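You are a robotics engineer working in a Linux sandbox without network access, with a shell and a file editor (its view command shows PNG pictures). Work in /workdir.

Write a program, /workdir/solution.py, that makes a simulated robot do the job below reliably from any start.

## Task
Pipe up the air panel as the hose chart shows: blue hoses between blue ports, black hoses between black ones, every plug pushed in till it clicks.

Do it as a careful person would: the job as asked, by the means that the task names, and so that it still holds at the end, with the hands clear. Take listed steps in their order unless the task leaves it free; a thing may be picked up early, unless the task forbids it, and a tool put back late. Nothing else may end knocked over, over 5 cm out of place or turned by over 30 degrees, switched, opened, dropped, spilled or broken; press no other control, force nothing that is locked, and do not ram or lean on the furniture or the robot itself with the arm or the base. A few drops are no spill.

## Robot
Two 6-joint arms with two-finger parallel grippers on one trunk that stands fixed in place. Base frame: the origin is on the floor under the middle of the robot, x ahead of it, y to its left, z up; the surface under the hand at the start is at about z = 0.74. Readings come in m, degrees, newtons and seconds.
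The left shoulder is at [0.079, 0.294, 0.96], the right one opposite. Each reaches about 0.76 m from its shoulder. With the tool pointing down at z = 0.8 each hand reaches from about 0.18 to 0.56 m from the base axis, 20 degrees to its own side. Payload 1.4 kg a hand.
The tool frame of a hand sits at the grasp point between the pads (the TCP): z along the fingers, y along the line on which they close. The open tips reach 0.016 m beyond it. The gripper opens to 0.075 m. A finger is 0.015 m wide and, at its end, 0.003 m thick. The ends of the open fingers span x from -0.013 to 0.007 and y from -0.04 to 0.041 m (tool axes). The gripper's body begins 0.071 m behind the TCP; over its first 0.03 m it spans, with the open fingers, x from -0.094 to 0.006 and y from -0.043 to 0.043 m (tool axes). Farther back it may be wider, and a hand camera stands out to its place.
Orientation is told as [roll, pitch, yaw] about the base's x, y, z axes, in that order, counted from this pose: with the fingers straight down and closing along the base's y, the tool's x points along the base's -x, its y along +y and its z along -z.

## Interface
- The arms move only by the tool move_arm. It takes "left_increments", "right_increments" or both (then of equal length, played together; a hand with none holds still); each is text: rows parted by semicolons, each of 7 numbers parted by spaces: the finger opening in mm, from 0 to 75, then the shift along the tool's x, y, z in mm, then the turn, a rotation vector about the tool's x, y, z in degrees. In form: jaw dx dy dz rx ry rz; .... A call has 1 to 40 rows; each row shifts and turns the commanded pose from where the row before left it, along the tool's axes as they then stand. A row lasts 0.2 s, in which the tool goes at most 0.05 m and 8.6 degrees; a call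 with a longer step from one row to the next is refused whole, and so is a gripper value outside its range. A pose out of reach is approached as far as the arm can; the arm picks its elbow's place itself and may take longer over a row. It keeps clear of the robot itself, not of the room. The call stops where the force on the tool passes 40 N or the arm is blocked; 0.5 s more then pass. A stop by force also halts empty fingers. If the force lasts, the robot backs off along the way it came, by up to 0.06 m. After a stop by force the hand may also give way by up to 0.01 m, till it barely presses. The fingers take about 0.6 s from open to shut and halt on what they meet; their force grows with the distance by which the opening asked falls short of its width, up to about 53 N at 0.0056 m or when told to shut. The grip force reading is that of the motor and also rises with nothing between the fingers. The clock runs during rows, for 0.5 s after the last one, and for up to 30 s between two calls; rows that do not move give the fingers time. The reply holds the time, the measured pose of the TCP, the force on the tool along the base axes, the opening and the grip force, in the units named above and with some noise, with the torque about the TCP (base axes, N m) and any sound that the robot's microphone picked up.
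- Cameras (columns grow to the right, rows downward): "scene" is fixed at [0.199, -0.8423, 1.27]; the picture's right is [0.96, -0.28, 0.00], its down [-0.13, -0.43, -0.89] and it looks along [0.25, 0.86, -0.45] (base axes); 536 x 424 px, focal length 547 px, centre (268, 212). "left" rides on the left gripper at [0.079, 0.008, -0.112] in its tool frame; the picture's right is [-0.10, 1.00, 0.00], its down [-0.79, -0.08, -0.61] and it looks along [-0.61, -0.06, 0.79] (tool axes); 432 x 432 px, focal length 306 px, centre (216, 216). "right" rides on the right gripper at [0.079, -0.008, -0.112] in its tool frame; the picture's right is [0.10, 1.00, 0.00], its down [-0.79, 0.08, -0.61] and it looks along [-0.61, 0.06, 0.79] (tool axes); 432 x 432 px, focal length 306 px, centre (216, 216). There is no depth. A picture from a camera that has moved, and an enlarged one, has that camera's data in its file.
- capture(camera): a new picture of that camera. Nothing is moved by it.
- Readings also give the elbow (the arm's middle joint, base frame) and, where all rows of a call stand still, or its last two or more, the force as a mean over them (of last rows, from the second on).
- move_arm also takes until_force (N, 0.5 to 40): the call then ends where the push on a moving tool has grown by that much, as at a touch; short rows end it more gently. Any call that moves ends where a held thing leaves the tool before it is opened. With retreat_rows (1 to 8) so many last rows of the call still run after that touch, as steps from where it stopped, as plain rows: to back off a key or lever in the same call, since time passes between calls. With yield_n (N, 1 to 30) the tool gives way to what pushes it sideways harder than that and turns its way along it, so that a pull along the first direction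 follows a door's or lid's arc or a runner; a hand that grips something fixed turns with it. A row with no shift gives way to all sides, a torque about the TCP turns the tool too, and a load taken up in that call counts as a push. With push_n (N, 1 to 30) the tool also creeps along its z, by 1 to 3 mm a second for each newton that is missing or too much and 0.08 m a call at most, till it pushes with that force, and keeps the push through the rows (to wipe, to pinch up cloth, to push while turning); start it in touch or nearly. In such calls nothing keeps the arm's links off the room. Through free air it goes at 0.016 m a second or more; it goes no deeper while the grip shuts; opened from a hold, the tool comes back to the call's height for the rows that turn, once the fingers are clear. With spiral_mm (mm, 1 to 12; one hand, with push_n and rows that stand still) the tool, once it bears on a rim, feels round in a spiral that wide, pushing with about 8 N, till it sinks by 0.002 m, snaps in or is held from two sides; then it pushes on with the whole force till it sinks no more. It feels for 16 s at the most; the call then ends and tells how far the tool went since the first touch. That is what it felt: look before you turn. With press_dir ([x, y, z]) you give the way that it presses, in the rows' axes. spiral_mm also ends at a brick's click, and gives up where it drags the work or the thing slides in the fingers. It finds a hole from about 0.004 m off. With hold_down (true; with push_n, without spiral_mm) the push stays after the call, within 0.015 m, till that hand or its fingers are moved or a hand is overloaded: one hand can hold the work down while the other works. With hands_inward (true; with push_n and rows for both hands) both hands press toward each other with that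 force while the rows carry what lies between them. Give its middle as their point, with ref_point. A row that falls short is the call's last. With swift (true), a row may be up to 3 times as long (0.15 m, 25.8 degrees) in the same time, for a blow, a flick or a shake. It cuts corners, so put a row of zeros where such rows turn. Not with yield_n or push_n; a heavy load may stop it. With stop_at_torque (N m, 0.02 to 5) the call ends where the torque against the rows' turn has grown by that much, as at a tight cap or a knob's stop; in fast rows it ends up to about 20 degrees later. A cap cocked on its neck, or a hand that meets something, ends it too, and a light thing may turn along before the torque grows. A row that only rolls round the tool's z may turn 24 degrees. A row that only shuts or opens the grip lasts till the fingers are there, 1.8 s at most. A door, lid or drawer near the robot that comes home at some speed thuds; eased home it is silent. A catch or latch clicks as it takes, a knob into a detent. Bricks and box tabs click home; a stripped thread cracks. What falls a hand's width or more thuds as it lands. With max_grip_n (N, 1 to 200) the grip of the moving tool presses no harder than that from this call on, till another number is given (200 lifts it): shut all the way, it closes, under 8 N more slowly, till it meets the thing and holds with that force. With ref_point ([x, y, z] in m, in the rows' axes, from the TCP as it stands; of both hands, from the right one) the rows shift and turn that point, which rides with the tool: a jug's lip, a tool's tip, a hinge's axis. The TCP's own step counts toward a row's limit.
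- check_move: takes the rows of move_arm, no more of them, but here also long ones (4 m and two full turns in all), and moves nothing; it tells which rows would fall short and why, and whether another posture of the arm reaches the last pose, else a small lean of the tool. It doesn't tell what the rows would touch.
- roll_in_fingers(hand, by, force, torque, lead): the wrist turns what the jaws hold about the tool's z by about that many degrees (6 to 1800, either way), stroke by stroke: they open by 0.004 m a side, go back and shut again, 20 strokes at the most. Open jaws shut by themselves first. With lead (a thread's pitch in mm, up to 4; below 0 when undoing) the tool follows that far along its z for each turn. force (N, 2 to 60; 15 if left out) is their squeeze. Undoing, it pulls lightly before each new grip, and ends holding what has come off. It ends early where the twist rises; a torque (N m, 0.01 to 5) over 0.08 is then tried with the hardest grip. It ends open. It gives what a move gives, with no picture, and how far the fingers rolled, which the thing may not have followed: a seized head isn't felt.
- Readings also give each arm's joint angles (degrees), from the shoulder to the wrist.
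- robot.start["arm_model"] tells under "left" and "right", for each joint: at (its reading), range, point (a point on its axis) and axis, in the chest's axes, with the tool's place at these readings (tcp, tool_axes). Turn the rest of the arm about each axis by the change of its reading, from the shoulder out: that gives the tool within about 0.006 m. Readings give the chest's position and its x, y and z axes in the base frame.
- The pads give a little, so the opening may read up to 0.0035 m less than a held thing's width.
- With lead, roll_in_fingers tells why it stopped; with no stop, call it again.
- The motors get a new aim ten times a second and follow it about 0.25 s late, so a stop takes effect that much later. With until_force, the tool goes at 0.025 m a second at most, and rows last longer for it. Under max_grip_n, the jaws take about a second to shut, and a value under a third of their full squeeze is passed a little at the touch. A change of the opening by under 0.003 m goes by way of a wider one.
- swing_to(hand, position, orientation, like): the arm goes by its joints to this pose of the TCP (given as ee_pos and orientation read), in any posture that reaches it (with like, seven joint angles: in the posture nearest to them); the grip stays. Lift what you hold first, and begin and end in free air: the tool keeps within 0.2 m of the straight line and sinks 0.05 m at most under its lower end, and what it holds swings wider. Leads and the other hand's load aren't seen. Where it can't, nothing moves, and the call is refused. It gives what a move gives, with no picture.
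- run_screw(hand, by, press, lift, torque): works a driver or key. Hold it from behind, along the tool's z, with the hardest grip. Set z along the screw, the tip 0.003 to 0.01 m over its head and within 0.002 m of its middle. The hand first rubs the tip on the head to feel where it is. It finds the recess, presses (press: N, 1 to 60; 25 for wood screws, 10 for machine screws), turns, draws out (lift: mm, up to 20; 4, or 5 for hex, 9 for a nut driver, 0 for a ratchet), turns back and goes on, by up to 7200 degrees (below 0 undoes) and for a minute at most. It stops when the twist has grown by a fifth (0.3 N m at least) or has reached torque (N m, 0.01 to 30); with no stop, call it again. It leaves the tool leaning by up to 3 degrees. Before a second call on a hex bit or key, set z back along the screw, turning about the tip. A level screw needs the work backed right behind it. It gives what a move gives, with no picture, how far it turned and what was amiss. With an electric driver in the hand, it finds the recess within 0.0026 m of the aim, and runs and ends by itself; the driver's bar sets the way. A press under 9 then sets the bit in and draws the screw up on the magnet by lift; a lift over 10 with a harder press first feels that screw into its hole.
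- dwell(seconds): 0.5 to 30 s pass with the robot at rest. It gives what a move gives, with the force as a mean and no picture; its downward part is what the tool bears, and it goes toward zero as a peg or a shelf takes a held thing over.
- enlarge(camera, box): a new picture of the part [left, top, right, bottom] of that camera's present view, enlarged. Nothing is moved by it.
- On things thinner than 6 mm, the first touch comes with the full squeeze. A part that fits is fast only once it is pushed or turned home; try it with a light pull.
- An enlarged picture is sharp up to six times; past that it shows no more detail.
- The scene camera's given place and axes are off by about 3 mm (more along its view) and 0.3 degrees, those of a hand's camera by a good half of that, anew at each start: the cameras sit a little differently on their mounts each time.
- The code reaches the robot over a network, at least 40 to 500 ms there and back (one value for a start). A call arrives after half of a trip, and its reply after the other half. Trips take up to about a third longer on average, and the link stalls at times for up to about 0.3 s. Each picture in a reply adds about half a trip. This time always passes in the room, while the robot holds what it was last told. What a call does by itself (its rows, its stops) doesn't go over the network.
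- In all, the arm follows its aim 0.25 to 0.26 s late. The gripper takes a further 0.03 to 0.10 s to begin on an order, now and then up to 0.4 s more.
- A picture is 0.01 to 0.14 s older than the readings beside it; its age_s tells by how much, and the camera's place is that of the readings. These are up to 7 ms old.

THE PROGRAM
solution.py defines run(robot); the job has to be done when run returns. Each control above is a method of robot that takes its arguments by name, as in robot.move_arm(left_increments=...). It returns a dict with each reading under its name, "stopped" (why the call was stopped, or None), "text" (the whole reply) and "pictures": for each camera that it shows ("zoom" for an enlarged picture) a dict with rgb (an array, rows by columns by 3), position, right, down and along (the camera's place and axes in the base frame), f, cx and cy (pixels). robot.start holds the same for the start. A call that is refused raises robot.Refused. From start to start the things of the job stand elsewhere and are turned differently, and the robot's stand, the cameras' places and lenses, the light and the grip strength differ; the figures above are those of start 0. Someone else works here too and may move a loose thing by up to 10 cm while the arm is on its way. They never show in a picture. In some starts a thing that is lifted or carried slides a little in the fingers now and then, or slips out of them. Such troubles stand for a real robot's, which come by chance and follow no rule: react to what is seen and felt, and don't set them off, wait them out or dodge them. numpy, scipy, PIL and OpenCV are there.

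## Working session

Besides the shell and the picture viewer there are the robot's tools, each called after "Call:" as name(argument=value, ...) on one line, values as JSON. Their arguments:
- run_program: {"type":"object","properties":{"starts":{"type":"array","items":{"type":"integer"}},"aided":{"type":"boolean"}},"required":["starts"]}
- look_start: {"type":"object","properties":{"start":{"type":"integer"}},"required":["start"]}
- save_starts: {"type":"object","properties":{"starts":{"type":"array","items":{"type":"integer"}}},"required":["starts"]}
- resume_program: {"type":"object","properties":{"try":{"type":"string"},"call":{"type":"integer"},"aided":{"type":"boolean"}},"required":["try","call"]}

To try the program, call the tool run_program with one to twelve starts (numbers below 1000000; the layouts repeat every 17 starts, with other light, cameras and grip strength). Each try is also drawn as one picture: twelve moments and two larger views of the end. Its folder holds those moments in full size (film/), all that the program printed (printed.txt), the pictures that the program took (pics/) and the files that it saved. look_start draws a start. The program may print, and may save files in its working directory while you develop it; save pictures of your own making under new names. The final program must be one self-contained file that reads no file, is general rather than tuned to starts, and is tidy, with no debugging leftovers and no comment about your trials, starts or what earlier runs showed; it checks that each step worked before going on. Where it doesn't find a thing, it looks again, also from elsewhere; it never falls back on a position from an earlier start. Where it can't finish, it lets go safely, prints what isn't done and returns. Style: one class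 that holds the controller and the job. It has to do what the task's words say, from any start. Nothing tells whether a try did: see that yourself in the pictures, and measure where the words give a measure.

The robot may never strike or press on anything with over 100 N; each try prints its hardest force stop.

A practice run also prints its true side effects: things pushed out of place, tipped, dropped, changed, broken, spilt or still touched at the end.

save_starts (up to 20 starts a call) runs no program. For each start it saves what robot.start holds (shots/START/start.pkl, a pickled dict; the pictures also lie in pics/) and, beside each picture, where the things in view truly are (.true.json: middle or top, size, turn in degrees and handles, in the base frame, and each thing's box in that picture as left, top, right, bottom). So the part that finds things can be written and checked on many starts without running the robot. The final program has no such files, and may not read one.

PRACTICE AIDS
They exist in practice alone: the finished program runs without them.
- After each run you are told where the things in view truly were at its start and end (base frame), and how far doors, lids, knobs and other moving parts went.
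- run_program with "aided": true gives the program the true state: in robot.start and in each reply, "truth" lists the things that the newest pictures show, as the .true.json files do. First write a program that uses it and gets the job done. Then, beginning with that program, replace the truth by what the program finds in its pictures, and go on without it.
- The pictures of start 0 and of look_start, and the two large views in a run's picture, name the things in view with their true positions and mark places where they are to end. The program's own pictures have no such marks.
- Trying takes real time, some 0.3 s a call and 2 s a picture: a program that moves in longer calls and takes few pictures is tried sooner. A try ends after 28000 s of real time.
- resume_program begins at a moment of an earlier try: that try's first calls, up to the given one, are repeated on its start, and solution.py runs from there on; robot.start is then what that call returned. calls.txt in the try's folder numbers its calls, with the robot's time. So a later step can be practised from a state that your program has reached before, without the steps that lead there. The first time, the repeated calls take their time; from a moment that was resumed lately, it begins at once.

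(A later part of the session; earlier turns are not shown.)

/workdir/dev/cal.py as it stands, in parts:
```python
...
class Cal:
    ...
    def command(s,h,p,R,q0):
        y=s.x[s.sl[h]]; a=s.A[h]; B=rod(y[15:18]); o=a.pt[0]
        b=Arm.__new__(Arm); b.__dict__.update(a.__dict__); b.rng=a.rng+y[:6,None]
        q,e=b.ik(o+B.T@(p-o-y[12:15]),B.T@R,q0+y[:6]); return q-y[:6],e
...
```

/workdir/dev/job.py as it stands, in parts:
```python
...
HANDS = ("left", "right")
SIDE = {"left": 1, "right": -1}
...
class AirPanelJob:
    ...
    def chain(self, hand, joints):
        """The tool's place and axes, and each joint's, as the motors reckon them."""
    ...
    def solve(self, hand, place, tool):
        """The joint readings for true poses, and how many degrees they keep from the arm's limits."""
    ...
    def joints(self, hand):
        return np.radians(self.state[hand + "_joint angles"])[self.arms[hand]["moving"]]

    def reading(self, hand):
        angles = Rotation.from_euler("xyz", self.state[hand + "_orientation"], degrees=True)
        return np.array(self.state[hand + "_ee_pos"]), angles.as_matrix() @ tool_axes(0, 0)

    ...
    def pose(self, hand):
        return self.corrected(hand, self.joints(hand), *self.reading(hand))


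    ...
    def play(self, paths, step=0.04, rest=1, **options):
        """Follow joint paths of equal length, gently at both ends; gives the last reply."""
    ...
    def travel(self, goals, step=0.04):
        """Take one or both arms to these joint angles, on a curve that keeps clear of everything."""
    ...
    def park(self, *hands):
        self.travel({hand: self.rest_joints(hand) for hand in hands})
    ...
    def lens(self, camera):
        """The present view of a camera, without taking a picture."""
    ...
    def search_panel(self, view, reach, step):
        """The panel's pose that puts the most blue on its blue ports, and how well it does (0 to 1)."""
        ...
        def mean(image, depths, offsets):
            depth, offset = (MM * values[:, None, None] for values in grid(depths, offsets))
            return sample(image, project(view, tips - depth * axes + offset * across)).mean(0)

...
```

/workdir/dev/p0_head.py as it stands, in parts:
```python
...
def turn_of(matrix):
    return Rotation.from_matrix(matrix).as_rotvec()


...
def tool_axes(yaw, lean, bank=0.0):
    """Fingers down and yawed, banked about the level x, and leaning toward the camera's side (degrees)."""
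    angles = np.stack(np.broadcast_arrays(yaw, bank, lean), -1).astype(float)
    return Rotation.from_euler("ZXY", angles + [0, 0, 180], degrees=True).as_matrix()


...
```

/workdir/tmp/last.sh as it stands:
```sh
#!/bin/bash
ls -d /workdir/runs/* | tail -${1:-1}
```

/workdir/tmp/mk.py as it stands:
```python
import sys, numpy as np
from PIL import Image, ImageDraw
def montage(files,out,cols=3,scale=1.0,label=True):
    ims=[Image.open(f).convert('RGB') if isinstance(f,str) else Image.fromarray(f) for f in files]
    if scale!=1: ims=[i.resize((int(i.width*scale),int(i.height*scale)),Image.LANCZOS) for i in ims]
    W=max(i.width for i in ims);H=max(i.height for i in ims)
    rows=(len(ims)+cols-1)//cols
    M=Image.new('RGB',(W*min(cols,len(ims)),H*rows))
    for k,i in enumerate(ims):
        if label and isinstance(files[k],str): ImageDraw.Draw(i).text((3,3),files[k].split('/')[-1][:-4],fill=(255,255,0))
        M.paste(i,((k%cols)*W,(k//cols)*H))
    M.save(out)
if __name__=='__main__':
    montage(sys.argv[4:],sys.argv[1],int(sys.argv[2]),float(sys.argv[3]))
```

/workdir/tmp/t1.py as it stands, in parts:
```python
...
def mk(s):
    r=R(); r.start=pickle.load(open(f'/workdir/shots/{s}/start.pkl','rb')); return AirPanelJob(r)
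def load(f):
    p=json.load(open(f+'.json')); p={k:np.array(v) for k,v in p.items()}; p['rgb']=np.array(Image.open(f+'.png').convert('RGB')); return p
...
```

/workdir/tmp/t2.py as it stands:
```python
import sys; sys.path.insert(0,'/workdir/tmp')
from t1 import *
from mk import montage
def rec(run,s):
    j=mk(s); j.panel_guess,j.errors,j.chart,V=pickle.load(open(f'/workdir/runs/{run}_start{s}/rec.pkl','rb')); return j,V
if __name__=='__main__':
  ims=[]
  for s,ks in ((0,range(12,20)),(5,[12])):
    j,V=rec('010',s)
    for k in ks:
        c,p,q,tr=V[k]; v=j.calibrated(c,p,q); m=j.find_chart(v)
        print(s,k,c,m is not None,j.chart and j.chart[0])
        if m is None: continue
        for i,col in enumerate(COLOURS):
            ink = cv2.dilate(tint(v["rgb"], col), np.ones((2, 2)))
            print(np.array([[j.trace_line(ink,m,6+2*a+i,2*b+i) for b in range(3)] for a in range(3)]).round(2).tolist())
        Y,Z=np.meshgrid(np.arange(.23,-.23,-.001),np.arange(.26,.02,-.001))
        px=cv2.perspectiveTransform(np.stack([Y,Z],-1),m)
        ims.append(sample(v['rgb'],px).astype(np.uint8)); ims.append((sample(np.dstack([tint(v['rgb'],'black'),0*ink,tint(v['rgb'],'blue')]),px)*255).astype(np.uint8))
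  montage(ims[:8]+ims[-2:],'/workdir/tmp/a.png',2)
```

```bash
cd /workdir; cat $(tmp/last.sh)/log.txt | grep -v '^  File\|^    '
```

```text
#39 t71 STEP (1, 9) held ['right'] seated []
#39 t71  meeting [ 0.405 -0.201  0.901] holder [ 0.404 -0.152  1.267] yaw 15
#44 t87   hanging c [ 0.421 -0.229  0.921] err [ 4.3 -9.2  3.5] tilt 3/3 moved [ 17.4 -28.4  23.3]
#48 t92   hanging c [ 0.415 -0.223  0.92 ] err [-1.4 -4.1  2.8] tilt 3/3 moved [-6.7  6.  -0.7]
#50 t94   hanging c [ 0.415 -0.221  0.92 ] err [-0.7 -2.3  2.7] tilt 3/3 moved [ 0.6  1.9 -0.1]
#51 t96  grip left c [ 0.415 -0.221  0.92 ] err [ 1.3 -0.3  2.7] tilt 3/1 w 0.0117
#52 t96   held left True tip [23.8 -1.2 24.4] ang 32.0 side -0.3 out 26.8 off -2.1 c [ 0.412 -0.223  0.92 ] err [-2. -2.  3.] tilt 2/1
#52 t96 STEP (1, 9) held ['left', 'right'] seated []
#53 t103  at ports {'left': 1, 'right': 9} {'left': -47, 'right': 54}
#54 t103   held left True tip [24.3 -0.9 23.6] ang 30.8 side -0.5 out 26.8 off -2.5 c [0.442 0.081 0.865] err [-3.8  0.1 -0.1] tilt 2/2
#59 t108   port (array([0.4476, 0.0783, 0.7949]), array([ 2.5, -1.9, -1.9]))
#59 t108   held left True tip [24.4 -0.7 24.2] ang 29.9 side -0.6 out 27.2 off -1.6 c [0.447 0.08  0.837] err [-3.9 -1.3 -0.8] tilt 0/1
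#63 t112   port (array([0.4446, 0.079 , 0.7955]), array([-2.9,  0.7,  0.7]))
#63 t112   held left True tip [24.2 -0.9 23.9] ang 30.1 side -0.5 out 26.9 off -1.8 c [0.447 0.078 0.824] err [-4.7 -2.3 -0.3] tilt 0/2
#67 t115   port (array([0.4455, 0.0798, 0.7961]), array([0.9, 0.8, 0.6]))
#67 t115   held left True tip [24.1 -1.  23.7] ang 30.3 side -0.6 out 26.7 off -2.1 c [0.445 0.08  0.824] err [-4.3 -1.1 -0.4] tilt 0/1
#67 t115  push gap [-0.7  0.1  5.4]
#72 t122   !! move_arm None snap
#73 t123  pushed True
#77 t131   held right True tip [17.5  0.2 29.6] ang 37.3 side -0.2 out 24.6 off 3.4 c [0.569 0.026 0.869] err [-4.8  1.2  1.4] tilt 1/1
#82 t136   port (array([0.5716, 0.03  , 0.7971]), array([1.4, 0.6, 0.4]))
#82 t136   held right True tip [17.8  0.5 29.2] ang 37.8 side -0.3 out 24.6 off 2.7 c [0.57  0.029 0.836] err [-4.  -1.6  0.9] tilt 1/1
#85 t139   port (array([0.5714, 0.0299, 0.7967]), array([-0.2, -0.2, -0.5]))
#85 t139   held right True tip [17.1  0.6 30.8] ang 38.4 side 0.0 out 25.0 off 4.1 c [0.572 0.031 0.825] err [-4.   0.1  0.4] tilt 1/0
#90 t144   port (array([0.5718, 0.031 , 0.7986]), array([0.4, 1.1, 1.9]))
#90 t144   held right True tip [16.9  0.3 30.5] ang 37.1 side 0.0 out 24.7 off 4.6 c [0.571 0.029 0.822] err [-3.4  0.9  2.1] tilt 2/1
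#94 t147   port None
#94 t147   held right True tip [17.4  0.6 29.4] ang 37.8 side -0.1 out 24.4 off 3.1 c [0.571 0.03  0.828] err [-4.6 -0.2  2.5] tilt 1/1
#94 t147  push gap [ 0.1 -1.1  7. ]
#100 t157  pushed False
#101 t157   held right True tip [17.4  0.6 29.5] ang 37.3 side -0.3 out 24.4 off 3.3 c [0.58  0.039 0.836] err [-5.3  1.5  3.1] tilt 2/2
#106 t162   port (array([0.5717, 0.0314, 0.7982]), array([1.5, 2. , 1.4]))
#106 t162   held right True tip [17.7  0.2 29.4] ang 37.7 side -0.2 out 24.6 off 3.0 c [0.568 0.029 0.835] err [-4.5 -0.2  2.3] tilt 1/1
#110 t166   port (array([0.5708, 0.0319, 0.7971]), array([-0.9,  0.5, -1. ]))
#110 t166   held right True tip [17.7  0.3 29.6] ang 37.7 side -0.4 out 24.7 off 3.1 c [0.572 0.032 0.825] err [-5.4  0.6  1.2] tilt 0/1
#110 t166  push gap [ 0.9 -0.3  6.1]
#117 t175   !! move_arm None snap
#118 t177  pushed True
#121 t186 STEP (0, 8) held [] seated [1, 9]
#123 t190  survey left [180  38   0] c [0.415 0.247 0.748] err [-7.8 -0.2  1.8] tilt 90/90 head -92
#134 t203  grip left c [0.415 0.247 0.747] err [-12.    0.1   0.2] tilt 90/91 w 0.0114
#136 t205   held left True tip [17.1 -1.1 32.4] ang 38.4 side -1.6 out 26.1 off 5.4 c [0.418 0.245 0.777] err [-7.4 -1.5  0.3] tilt 90/90
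#136 t205 STEP (0, 8) held ['left'] seated [1, 9]
#136 t205  meeting [0.405 0.259 0.901] holder [0.404 0.211 1.269] yaw -15
#141 t220   hanging c [0.409 0.279 0.924] err [0.6 2.8 1.3] tilt 1/2 moved [ 3.8 19.5 27. ]
#146 t226   hanging c [0.406 0.275 0.926] err [-2.2 -0.6  2.8] tilt 1/2 moved [-2.9 -3.6  1.5]
#149 t229   hanging c [0.405 0.275 0.925] err [-2.9 -1.   2. ] tilt 1/2 moved [-0.8 -0.4 -0.8]
#150 t231  grip right c [0.405 0.275 0.925] err [-2.9  0.   3. ] tilt 1/1 w 0.0118
#151 t231   held right True tip [24.7 -0.2 23.9] ang 30.3 side -0.5 out 27.3 off -2.1 c [0.404 0.274 0.924] err [-3.7 -0.8  1.7] tilt 0/1
#151 t231 STEP (0, 8) held ['left', 'right'] seated [1, 9]
#152 t238  at ports {'left': 0, 'right': 8} {'left': -47, 'right': 12}
#153 t238   held left True tip [15.  -0.7 32.5] ang 38.6 side -0.4 out 24.5 off 6.7 c [0.446 0.115 0.87 ] err [-4.2 -1.5 -1.3] tilt 1/1
#156 t241   port (array([0.4446, 0.1164, 0.7954]), array([-0.4,  2.2, -1.3]))
#156 t241   held left True tip [15.7 -0.8 31.3] ang 38.7 side 0.7 out 24.3 off 5.2 c [0.444 0.115 0.837] err [-5.   0.9 -0.7] tilt 1/1
#158 t243   port (array([0.4443, 0.1165, 0.7957]), array([-0.3,  0.1,  0.2]))
#158 t243   held left True tip [15.3 -0.5 32.3] ang 38.1 side -0.2 out 24.5 off 6.6 c [0.445 0.115 0.822] err [-4.6 -0.6 -1.5] tilt 1/1
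#161 t245   port (array([0.4444, 0.1163, 0.7966]), array([ 0.1, -0.2,  0.9]))
#161 t245   held left True tip [14.7 -1.  33. ] ang 38.1 side 0.0 out 24.5 off 7.5 c [0.444 0.115 0.823] err [-3.1 -1.7 -0.7] tilt 0/1
#161 t245  push gap [-0.4 -1.1  4.7]
#169 t257  pushed False
#170 t257   held left True tip [16.3 -0.7 30.6] ang 36.6 side 0.3 out 24.2 off 5.2 c [0.453 0.109 0.828] err [-5.3 -2.6 -0.2] tilt 1/3
#172 t259   port (array([0.4448, 0.1163, 0.7965]), array([-0.3,  2.1, -0.3]))
#172 t259   held left True tip [16.4 -0.7 31.9] ang 35.6 side 0.2 out 24.9 off 6.6 c [0.447 0.114 0.837] err [-3.1 -1.4 -1.4] tilt 1/2
#176 t262   port (array([0.4442, 0.1167, 0.7956]), array([-0.6,  0.4, -0.9]))
#176 t262   held left True tip [17.3 -0.4 29.2] ang 34.3 side 0.2 out 24.0 off 4.5 c [0.443 0.118 0.825] err [-4.5  1.  -1.1] tilt 1/1
#178 t264   port (array([0.4438, 0.1169, 0.7954]), array([-0.3,  0.2, -0.2]))
#178 t264   held left True tip [16.9 -0.6 29.8] ang 33.5 side 0.5 out 23.9 off 5.5 c [0.445 0.116 0.825] err [-5.1 -0.  -1.5] tilt 1/0
#178 t264  push gap [ 1.  -0.6  7.1]
#186 t276  pushed False
#187 t276   held left True tip [18.3 -1.3 27.2] ang 31.7 side -0.8 out 23.6 off 3.3 c [0.452 0.11  0.825] err [-4.8 -1.5 -0.3] tilt 2/9
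#190 t279   port (array([0.4443, 0.1162, 0.796 ]), array([-0.7,  2. , -0.7]))
#190 t279   held left True tip [17.8 -0.9 27.1] ang 29.4 side -0.4 out 23.0 off 4.4 c [0.446 0.114 0.838] err [-4.  -0.4 -1. ] tilt 2/7
#193 t281   port (array([0.4467, 0.1142, 0.7951]), array([ 2.3, -2. , -0.9]))
#193 t281   held left True tip [18.3 -0.7 26.6] ang 29.1 side -0.3 out 23.1 off 3.9 c [0.444 0.117 0.824] err [-4.   0.1 -0.4] tilt 0/5
#195 t283   port (array([0.4456, 0.1122, 0.795 ]), array([-1. , -2. , -0.1]))
#195 t283   held left True tip [18.5 -1.2 26.5] ang 28.5 side -0.4 out 23.1 off 3.9 c [0.446 0.114 0.824] err [-4.9 -1.8 -1.5] tilt 1/4
#198 t285   port (array([0.4448, 0.1158, 0.7946]), array([-0.8,  3.7, -0.4]))
#198 t285   held left True tip [18.3 -0.4 26.7] ang 27.0 side -0.3 out 23.0 off 4.8 c [0.447 0.112 0.823] err [-3.8 -1.1 -0.9] tilt 1/4
#198 t285  push gap [ 2.1 -3.5  6.5]
#206 t298  pushed False
FEED blue: the plug doesn't click into VALVE 1 blue
Traceback (most recent call last):
job.Setback: the plug doesn't click into VALVE 1 blue
#206 t298 END seated [1, 9]
```

```bash
cd /workdir; R=runs/013_start0; cat $R/log.txt | tail -3; awk '($1>=64&&$1<=75)||($1>=91&&$1<=118)||($1>=159&&$1<=170)' $R/calls.log | grep move_arm | cut -c1-130; ls $R/pics/*.png | xargs -n1 basename | tr '\n' ' '
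```

```text
    raise Setback(f"the plug doesn't click into {PORT_NAMES[port]}")
job.Setback: the plug doesn't click into VALVE 1 blue
#206 t298 END seated [1, 9]
64 112.9 move_arm | l [0.441 0.085 0.834] lag [ 1.  -0.9  0.4] F [4.8, -1.5, -0.7] w 11.7 
65 113.9 move_arm | l [0.441 0.086 0.835] lag [ 2.1 -0.6  1.3] F [1.8, -0.7, 1.0] w 11.7 
66 115.0 move_arm | l [0.439 0.086 0.834] lag [1.9 0.2 0.8] F [4.9, -2.0, 0.4] w 11.7 
68 117.1 move_arm | l [0.44  0.087 0.826] lag [1.4 0.3 1.7] F [-0.9, 1.1, 5.2] w 11.7 
69 118.3 move_arm | l [0.439 0.085 0.823] lag [ 0.8 -0.7  2.5] F [-3.9, 3.1, 9.6] w 11.7 
70 119.6 move_arm | l [0.439 0.085 0.82 ] lag [ 1.  -0.7  4.5] F [-7.2, 5.6, 13.6] w 11.7 
71 120.9 move_arm | l [0.44  0.084 0.817] lag [ 1.7 -2.   5.5] F [-6.8, 7.2, 11.3] w 11.7 
72 122.1 move_arm | l [0.44  0.084 0.815] lag [ 2.1 -2.3  7.5] F [-9.3, 9.0, 17.3] w 11.7 snap
73 123.4 move_arm | l [0.441 0.083 0.817] lag [ 2.3 -0.6  2.5] F [-7.2, 7.7, 3.7] w 11.7 
74 124.8 move_arm | l [0.441 0.082 0.818] lag [ 2.1 -1.5  3. ] F [-1.6, 0.4, -0.9] w 27.7 
75 126.7 move_arm | l [0.412 0.113 0.843] lag [ 3.6 -2.2  3. ] F [3.3, -2.5, -3.9] w 27.7 
91 144.9 move_arm | r [0.564 0.017 0.834] lag [-1.9 -2.1 -4.6] F [4.0, 2.4, -2.7] w 11.6 
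92 146.0 move_arm | r [0.564 0.018 0.836] lag [-1.8 -3.  -4.6] F [8.6, 4.8, -2.7] w 11.6 
93 147.0 move_arm | r [0.564 0.019 0.837] lag [-1.  -2.9 -3.8] F [-1.2, 0.1, -3.0] w 11.6 
95 149.2 move_arm | r [0.565 0.022 0.832] lag [-0.4 -1.3  2. ] F [0.2, -1.1, 2.9] w 11.6 
96 150.5 move_arm | r [0.566 0.022 0.828] lag [ 0.7 -1.3  2.4] F [-2.2, -1.0, 3.4] w 11.6 
97 151.7 move_arm | r [0.568 0.023 0.828] lag [2.6 0.1 6. ] F [-1.1, -0.5, 5.2] w 11.6 
98 153.0 move_arm | r [0.569 0.025 0.827] lag [3.9 1.4 9.4] F [-2.0, -1.1, 6.3] w 11.6 
99 154.2 move_arm | r [0.57  0.026 0.826] lag [ 5.3  2.9 12.4] F [-6.1, -4.2, 8.1] w 11.6 
100 157.1 move_arm | r [0.573 0.028 0.846] lag [ 1.1 -0.7 -4.2] F [0.0, 0.1, -3.8] w 11.6 
102 158.6 move_arm | r [0.564 0.019 0.847] lag [ 2.2 -0.1 -3.5] F [0.9, 0.5, -3.7] w 11.6 
103 159.7 move_arm | r [0.562 0.017 0.846] lag [ 1.  -1.5 -4.3] F [8.4, 4.4, -3.1] w 11.6 
104 160.7 move_arm | r [0.561 0.017 0.845] lag [-0.7 -2.4 -5.2] F [8.8, 3.9, -2.7] w 11.6 
105 161.8 move_arm | r [0.561 0.019 0.845] lag [-2.6 -1.9 -5.9] F [2.5, 0.6, -2.1] w 11.6 
107 163.4 move_arm | r [0.565 0.022 0.843] lag [-1.9 -0.6  1.3] F [-8.8, -4.7, 1.2] w 11.6 
108 164.4 move_arm | r [0.567 0.022 0.838] lag [-0.   0.2  2.3] F [-8.3, -4.9, 2.0] w 11.6 
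109 165.5 move_arm | r [0.565 0.021 0.835] lag [-0.6 -0.3  0.8] F [-3.6, -2.2, 1.1] w 11.6 
111 167.7 move_arm | r [0.563 0.021 0.826] lag [-1.3 -1.   1.9] F [0.3, -1.0, 4.6] w 11.6 
112 168.9 move_arm | r [0.563 0.02  0.823] lag [-1.1 -1.2  3.1] F [-8.4, -4.7, 6.7] w 11.6 
113 170.2 move_arm | r [0.563 0.021 0.821] lag [-1.5 -0.8  5.3] F [-3.8, -3.9, 9.1] w 11.6 
114 171.4 move_arm | r [0.563 0.021 0.82 ] lag [-1.  -0.6  7.9] F [-5.2, -5.1, 13.0] w 11.6 
115 172.7 move_arm | r [0.564 0.022 0.819] lag [-0.1  0.5 10.8] F [-7.4, -6.9, 14.2] w 11.6 
116 174.0 move_arm | r [0.564 0.023 0.817] lag [ 0.5  1.4 12.7] F [-9.6, -8.7, 16.1] w 11.6 
117 175.2 move_arm | r [0.564 0.023 0.814] lag [ 0.5  1.6 14.4] F [-15.4, -12.4, 20.5] w 11.6 snap
118 176.9 move_arm | r [0.565 0.024 0.818] lag [-0.3  0.2  4.1] F [-8.3, -7.3, 5.4] w 11.6 
159 244.1 move_arm | l [0.433 0.128 0.832] lag [-1.4 -0.4 -1.9] F [4.8, -1.1, -2.9] w 11.3 
160 245.1 move_arm | l [0.433 0.128 0.833] lag [-1.7 -0.5 -2. ] F [6.0, -1.2, -3.9] w 11.3 
162 247.0 move_arm | l [0.434 0.128 0.828] lag [-0.8 -1.7  1.7] F [-0.4, -0.2, 3.6] w 11.3 
163 248.3 move_arm | l [0.435 0.128 0.824] lag [-0.6 -1.9  2.1] F [-1.6, 0.4, 5.5] w 11.3 
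164 249.5 move_arm | l [0.434 0.128 0.821] lag [-1.  -2.2  2.8] F [-2.7, 0.6, 8.0] w 11.3 
165 250.8 move_arm | l [0.435 0.126 0.819] lag [-0.3 -3.9  4.5] F [-6.1, 3.8, 12.4] w 11.3 
166 252.0 move_arm | l [0.436 0.124 0.818] lag [ 0.7 -5.5  7.4] F [-5.9, 5.7, 14.4] w 11.3 
167 253.3 move_arm | l [0.438 0.123 0.816] lag [ 2.7 -7.2 10.2] F [-11.2, 6.5, 16.3] w 11.3 
168 254.6 move_arm | l [0.439 0.121 0.815] lag [ 3.6 -8.5 12.7] F [-13.4, 9.9, 22.1] w 11.3 
169 257.4 move_arm | l [0.443 0.121 0.837] lag [ 2.  -0.9  0.5] F [0.0, 0.1, -4.3] w 11.3 
050_zoom.png 057_left.png 062_zoom.png 064_zoom.png 067_zoom.png 070_zoom.png 075_zoom.png 080_zoom.png 084_zoom.png 097_zoom.png 102_zoom.png 106_zoom.png 111_zoom.png 116_zoom.png 124_zoom.png 129_zoom.png 134_zoom.png 149_left.png 151_zoom.png 157_zoom.png 163_zoom.png 169_right.png 175_zoom.png 178_zoom.png 180_zoom.png 183_zoom.png 186_zoom.png 188_zoom.png 191_zoom.png 201_zoom.png 203_zoom.png 207_zoom.png 209_zoom.png 219_zoom.png 222_zoom.png 226_zoom.png 228_zoom.png 231_zoom.png 
```

View /workdir/runs/013_start0/film.png

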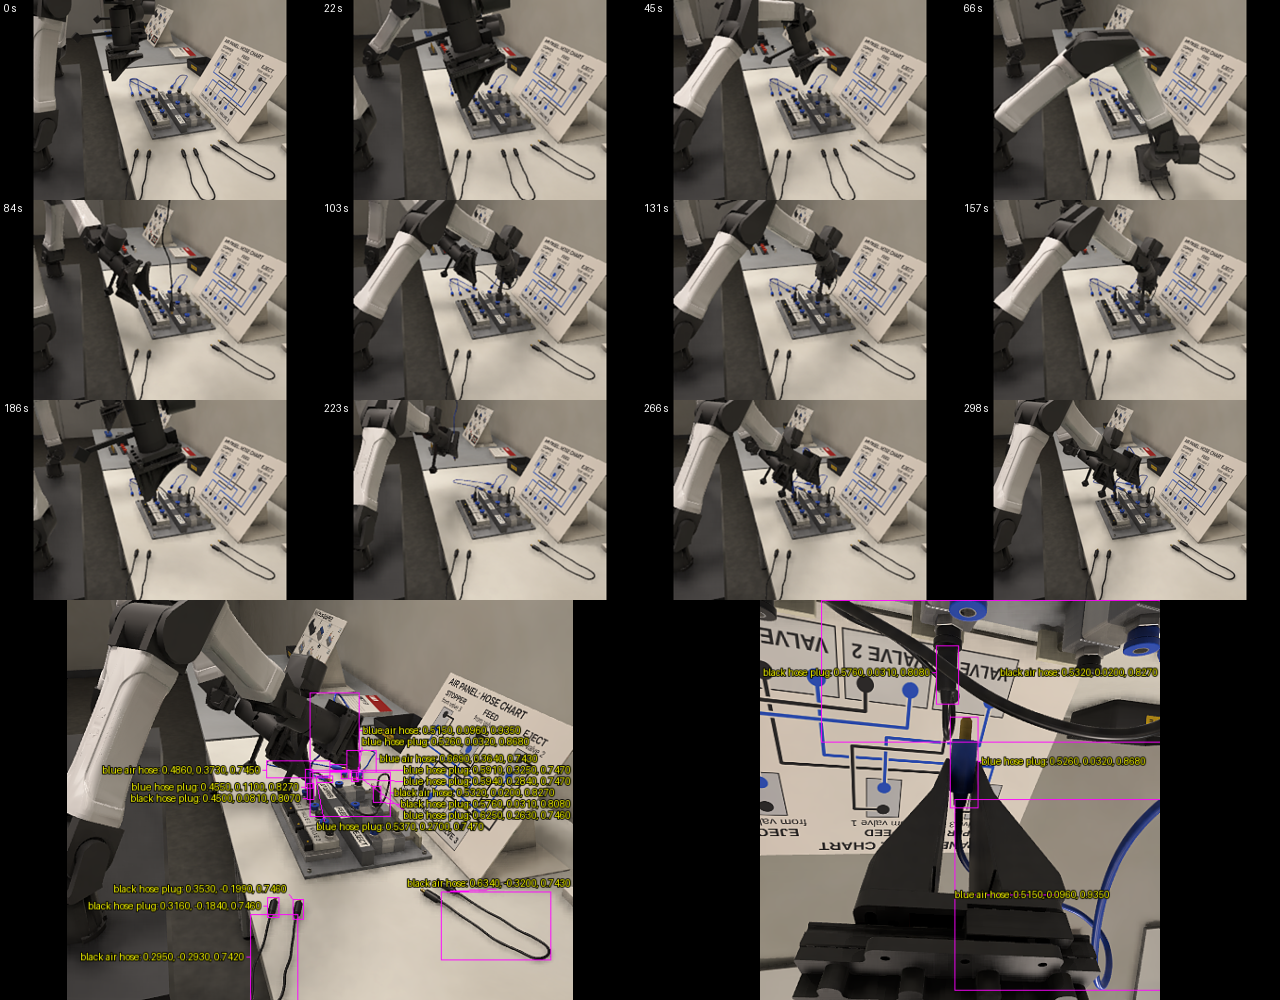

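```bash
cd /workdir && cat > solution.py <<'E'
import sys; sys.path.insert(0,'/workdir/dev')
from wrap import *
def run(robot):
    j=AirPanelJob(robot); j.panel_guess[:2]=j.search_panel(j.lens('scene'),.22,.004)[0][:2]; j.park(*HANDS); L=[]
    rng=np.random.RandomState(0)
    for h in HANDS:
        for P,R in (([0.42,0.05*SIDE[h],0.9],tool_axes(-50*SIDE[h],-55)),([0.45,0.25*SIDE[h],0.86],tool_axes(90*SIDE[h],38))):
            j.travel({h:j.solve(h,np.array(P),R)[0]}); q0=j.aim[h].copy(); s=np.zeros(6)
            for k in range(26):
                if k%2==0: d=rng.choice([-1,1],6)*rng.choice([.004,.01,.02,.035],6)*[1,1,1,1.5,2,2]; d=np.where(abs(j.aim[h]+2*d-q0)>.1,-d,d)
                j.play({h:np.array([j.aim[h],j.aim[h]+d])},rest=2)
                L.append((h,j.aim[h].copy(),j.solve(h,*j.pose(h))[0],j.joints(h),j.state[h+'_ft_force'],j.state[h+'_torque'],j.command[h],j.reading(h)))
        j.park(h)
    pickle.dump(L,open('fr.pkl','wb'))
E
python3 - <<'E'
import sys; sys.path.insert(0,'/workdir/tmp')
from mk import montage
from PIL import Image
R='/workdir/runs/013_start0/'
import glob,numpy as np
f=sorted(glob.glob(R+'film/*.png'))
ims=[np.array(Image.open(x).convert('RGB').crop((200,100,440,290)).resize((546,432),Image.LANCZOS)) for x in (f[9],)]
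montage(ims+[R+'pics/134_zoom.png',R+'pics/188_zoom.png',R+'pics/231_zoom.png'],'/workdir/tmp/a.png',4,0.8)
E
```

```text
(no output)
```

View /workdir/tmp/a.png

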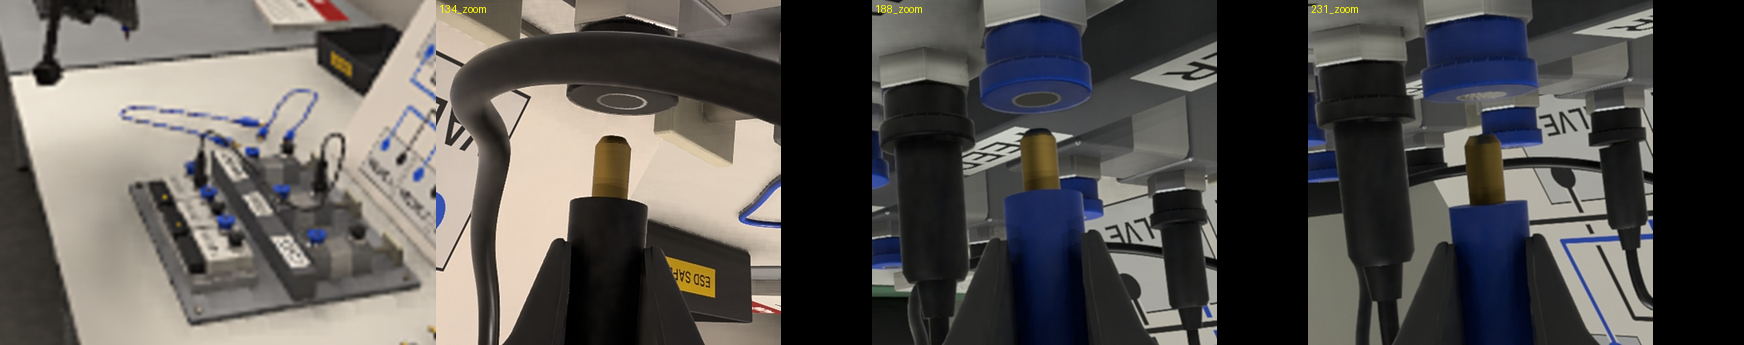

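Call:
run_program(starts=[0,20], aided=true)

```text
start 0: the program ran to its end; ended at 168 s after 111 calls; force stops 0; side effects: none; picture: runs/014_start0/film.png
truly, at the start (base frame, m): blue air hose middle [0.416, 0.358, 0.744]; blue hose plug middle [0.385, 0.253, 0.746], turned -6.0 degrees; blue hose plug middle [0.423, 0.247, 0.746], turned -3.0 degrees; black air hose middle [0.295, -0.293, 0.742]; black hose plug middle [0.316, -0.184, 0.746], turned -22.0 degrees; black hose plug middle [0.353, -0.199, 0.746], turned -22.0 degrees; blue air hose middle [0.448, 0.381, 0.744]; blue hose plug middle [0.467, 0.271, 0.747], turned 9.0 degrees; blue hose plug middle [0.505, 0.285, 0.746], turned 22.0 degrees; black air hose middle [0.466, -0.337, 0.743]; black hose plug middle [0.46, -0.226, 0.746], turned -6.0 degrees; black hose plug middle [0.5, -0.231, 0.746], turned -4.0 degrees; blue air hose middle [0.669, 0.364, 0.743]; blue hose plug middle [0.592, 0.285, 0.746], turned 142.0 degrees; blue hose plug middle [0.625, 0.263, 0.746], turned 144.0 degrees; black air hose middle [0.634, -0.32, 0.743]
truly, at the end (base frame, m): blue air hose middle [0.416, 0.358, 0.744]; blue hose plug middle [0.385, 0.253, 0.746], turned -6.0 degrees; blue hose plug middle [0.423, 0.247, 0.746], turned -3.0 degrees; black air hose middle [0.295, -0.293, 0.742]; black hose plug middle [0.316, -0.184, 0.746], turned -22.0 degrees; black hose plug middle [0.353, -0.199, 0.746], turned -22.0 degrees; blue air hose middle [0.448, 0.381, 0.744]; blue hose plug middle [0.467, 0.271, 0.747], turned 9.0 degrees; blue hose plug middle [0.505, 0.285, 0.746], turned 22.0 degrees; black air hose middle [0.466, -0.337, 0.743]; black hose plug middle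 [0.46, -0.226, 0.746], turned -6.0 degrees; black hose plug middle [0.5, -0.231, 0.746], turned -4.0 degrees; blue air hose middle [0.669, 0.364, 0.743]; blue hose plug middle [0.592, 0.285, 0.746], turned 142.0 degrees; blue hose plug middle [0.625, 0.263, 0.746], turned 144.0 degrees; black air hose middle [0.634, -0.32, 0.743]

start 20: the program ran to its end; ended at 183 s after 111 calls; force stops 0; side effects: none; picture: runs/014_start20/film.png
truly, at the start (base frame, m): blue air hose middle [0.455, 0.21, 0.743]; blue hose plug middle [0.357, 0.156, 0.746], turned 131.0 degrees; blue hose plug middle [0.414, 0.098, 0.746], turned 149.0 degrees; black air hose middle [0.395, -0.479, 0.743]; black hose plug middle [0.388, -0.369, 0.746], turned -5.0 degrees; black hose plug middle [0.427, -0.373, 0.746], turned -3.0 degrees; blue air hose middle [0.507, 0.231, 0.746]; blue hose plug middle [0.486, 0.123, 0.746], turned 167.0 degrees; blue hose plug middle [0.511, 0.126, 0.747], turned -154.0 degrees; black air hose middle [0.477, -0.431, 0.743]; black hose plug middle [0.469, -0.321, 0.746], turned -4.0 degrees; black hose plug middle [0.508, -0.325, 0.746], turned -2.0 degrees; blue air hose middle [0.685, 0.146, 0.743]; blue hose plug middle [0.662, 0.037, 0.746], turned 174.0 degrees; blue hose plug middle [0.702, 0.036, 0.746], turned 176.0 degrees; black air hose middle [0.668, -0.453, 0.743]
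truly, at the end (base frame, m): blue air hose middle [0.455, 0.21, 0.743]; blue hose plug middle [0.357, 0.156, 0.746], turned 131.0 degrees; blue hose plug middle [0.414, 0.098, 0.746], turned 149.0 degrees; black air hose middle [0.395, -0.479, 0.743]; black hose plug middle [0.388, -0.369, 0.746], turned -5.0 degrees; black hose plug middle [0.427, -0.373, 0.746], turned -3.0 degrees; blue air hose middle [0.507, 0.231, 0.746]; blue hose plug middle [0.486, 0.123, 0.746], turned 167.0 degrees; blue hose plug middle [0.511, 0.126, 0.747], turned -154.0 degrees; black air hose middle [0.477, -0.431, 0.743]; black hose plug middle [0.469, -0.321, 0.746], turned -4.0 degrees; black hose plug middle [0.508, -0.325, 0.746], turned -2.0 degrees; blue air hose middle [0.685, 0.146, 0.743]; blue hose plug middle [0.662, 0.037, 0.746], turned 174.0 degrees; blue hose plug middle [0.702, 0.036, 0.746], turned 176.0 degrees; black air hose middle [0.668, -0.453, 0.743]
```

```bash
cd /workdir/tmp && cat > t8.py <<'E'
from t2 import *
for s in (0,20):
    j=mk(s%17); L=pickle.load(open(f'/workdir/runs/014_start{s}/fr.pkl','rb'))
    for b in range(4):
        B=L[26*b:26*b+26]; h=B[0][0]; lag=[];tau=[];Q=[];A=[]
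        for _,aim,q,qj,F,T,cmd,rd in B:
            p,Rm,P,ax=j.chain(h,qj); J=np.c_[np.cross(ax,p-P),ax]
            dq=np.linalg.solve(J.T,np.r_[cmd[0]-rd[0],turn_of(cmd[1]@rd[1].T)])
            lag.append(dq); tau.append(-J@np.r_[F,T]); A.append(aim); Q.append(aim-dq)
        lag,tau,Q,A=map(np.array,(lag,tau,Q,A))
        K=[np.polyfit(lag[:,k],tau[:,k],1) for k in range(6)]
        mv=np.diff(Q,axis=0); out=[]
        for k in range(6):
            up=lag[1:,k][mv[:,k]>0.004]; dn=lag[1:,k][mv[:,k]<-0.004]; out.append((np.median(up)-np.median(dn))/2); out.append((np.median(up)+np.median(dn))/2); out.append(np.r_[up-up.mean(),dn-dn.mean()].std())
        out=np.degrees(np.array(out)).reshape(6,3).T
        print(s,h,'K',np.array(K)[:,0].round(0),'corr',np.array([np.corrcoef(lag[:,k],tau[:,k])[0,1] for k in range(6)]).round(2),'\n   dead',out[0].round(2),'bias',out[1].round(2),'sd',out[2].round(2))
        if s==0 and b==0:
            for k in (1,3): print(np.degrees(np.c_[np.diff(A[:,k]),mv[:,k],lag[1:,k]]).round(2).T)
E
python3 t8.py
```

```text
0 left K [ 49.  95. 199. -14.   9.   5.] corr [ 0.49  0.47  0.77 -0.26  0.41  0.68] 
   dead [0.04 0.26 0.25 0.56 0.39 0.48] bias [-0.1  -0.13  0.02  0.01 -0.2  -0.1 ] sd [0.13 0.12 0.15 0.24 0.17 0.16]
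[[ 2.01  0.57  0.57  0.23  0.23 -0.57 -0.57  0.23  0.23 -0.23 -0.23 -1.15 -1.15 -2.01 -2.01  2.01  2.01 -1.15 -1.15  0.57  0.57 -0.23 -0.23 -1.15 -1.15]
 [ 1.68  0.63  0.5   0.32  0.37 -0.27 -0.66  0.08  0.06 -0.02 -0.06 -0.99 -1.21 -1.81 -2.05  1.59  1.88 -0.53 -1.18  0.16  0.4   0.04 -0.2  -0.99 -1.27]
 [ 0.27  0.21  0.28  0.19  0.05 -0.25 -0.17 -0.02  0.15 -0.06 -0.23 -0.39 -0.33 -0.52 -0.48 -0.06  0.07 -0.55 -0.52 -0.1   0.07 -0.19 -0.22 -0.38 -0.26]]
[[ 3.01 -3.01 -3.01  0.34  0.34 -0.86 -0.86  1.72  1.72 -0.34 -0.34 -3.01 -3.01  1.72  1.72 -1.72 -1.72 -0.34 -0.34  3.01  3.01 -3.01 -3.01  3.01  3.01]
 [ 3.46 -2.21 -3.08  0.03 -0.11  0.01 -0.74  0.56  1.23  0.31 -0.12 -1.99 -2.83  0.1   1.44 -0.18 -1.86 -0.06 -0.23  1.77  2.75 -2.04 -2.49  1.5   3.24]
 [ 0.35 -0.44 -0.37 -0.06  0.4  -0.48 -0.59  0.57  1.06  0.41  0.19 -0.83 -1.01  0.61  0.89 -0.65 -0.51 -0.8  -0.92  0.32  0.58 -0.39 -0.91  0.6   0.37]]
0 left K [ 52.  45. -17.  29.  13.   7.] corr [ 0.07  0.42 -0.09  0.29  0.45  0.32] 
   dead [0.02 0.29 0.04 0.43 0.63 0.49] bias [-0.15 -0.04  0.1   0.02 -0.01 -0.34] sd [0.07 0.22 0.34 0.26 0.13 0.16]
0 right K [ 53.  42. 164.  -2.  -4.   3.] corr [ 0.37  0.23  0.53 -0.03 -0.23  0.3 ] 
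   dead [0.01 0.03 0.13 0.57 0.61 0.51] bias [ 0.   -0.34  0.23  0.03 -0.02 -0.02] sd [0.1  0.26 0.18 0.3  0.15 0.11]
0 right K [ 79.  70. -25.   9.   8.   5.] corr [ 0.15  0.57 -0.09  0.09  0.36  0.23] 
   dead [ 0.03  0.23 -0.04  0.37  0.66  0.54] bias [-0.2  -0.04  0.12  0.1  -0.04 -0.19] sd [0.08 0.14 0.2  0.27 0.11 0.22]
20 left K [ -4. 149. 164. -10.   9.   5.] corr [-0.02  0.75  0.59 -0.2   0.38  0.61] 
   dead [0.03 0.22 0.1  0.62 0.44 0.53] bias [-0.2  -0.19  0.19  0.04 -0.17 -0.1 ] sd [0.08 0.07 0.19 0.28 0.2  0.11]
20 left K [119.  76.  52.  43.  15.   3.] corr [0.23 0.57 0.19 0.4  0.48 0.21] 
   dead [0.03 0.24 0.04 0.4  0.62 0.67] bias [-0.16 -0.08  0.17  0.04 -0.   -0.19] sd [0.08 0.19 0.2  0.24 0.15 0.16]
20 right K [ 68. 189. 239. -12.  -2.   2.] corr [ 0.27  0.69  0.64 -0.21 -0.09  0.37] 
   dead [0.04 0.22 0.03 0.63 0.55 0.51] bias [-0.14 -0.21  0.15 -0.02 -0.13 -0.11] sd [0.06 0.07 0.14 0.27 0.11 0.13]
20 right K [115.  65. 112. -21.   6.   5.] corr [ 0.14  0.54  0.42 -0.21  0.24  0.26] 
   dead [0.02 0.21 0.07 0.38 0.62 0.6 ] bias [-0.2  -0.23  0.22 -0.06 -0.04 -0.19] sd [0.05 0.16 0.21 0.18 0.1  0.13]
```

```bash
cd /workdir && ls dev tmp runs && wc -l dev/p*.py
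```

```text
dev:
__pycache__
base.py
build.py
cal.py
job.py
p0_head.py
p0_init.py
p1_kin.py
p2_move.py
p3_vis.py
p4_chart.py
p5_pick.py
p6_hang.py
p7_seat.py
p8_main.py
vis.py
wrap.py

runs:
002_start1
003_start0
004_start0
005_start0
006_start0
006_start11
006_start7
007_start0
008_start0
009_start0
010_start0
010_start5
011_start0
012_start0
013_start0
014_start0
014_start20

tmp:
a.png
ba.py
cal.pkl
cal2.py
cal_old.py
chart.py
ed.py
err0.pkl
err11.pkl
err7.pkl
last.sh
m0.png
m1.png
m2.png
mk.py
mont.py
pan.py
panels.pkl
r2.py
reach.py
t.py
t1.py
t2.py
t3.py
t4.py
t5.py
t6.py
t7.py
t8.py
top.py
  164 dev/p0_head.py
   20 dev/p0_init.py
   78 dev/p1_kin.py
  162 dev/p2_move.py
  301 dev/p3_vis.py
   99 dev/p4_chart.py
   99 dev/p5_pick.py
   99 dev/p6_hang.py
   73 dev/p7_seat.py
   42 dev/p8_main.py
 1137 total
```

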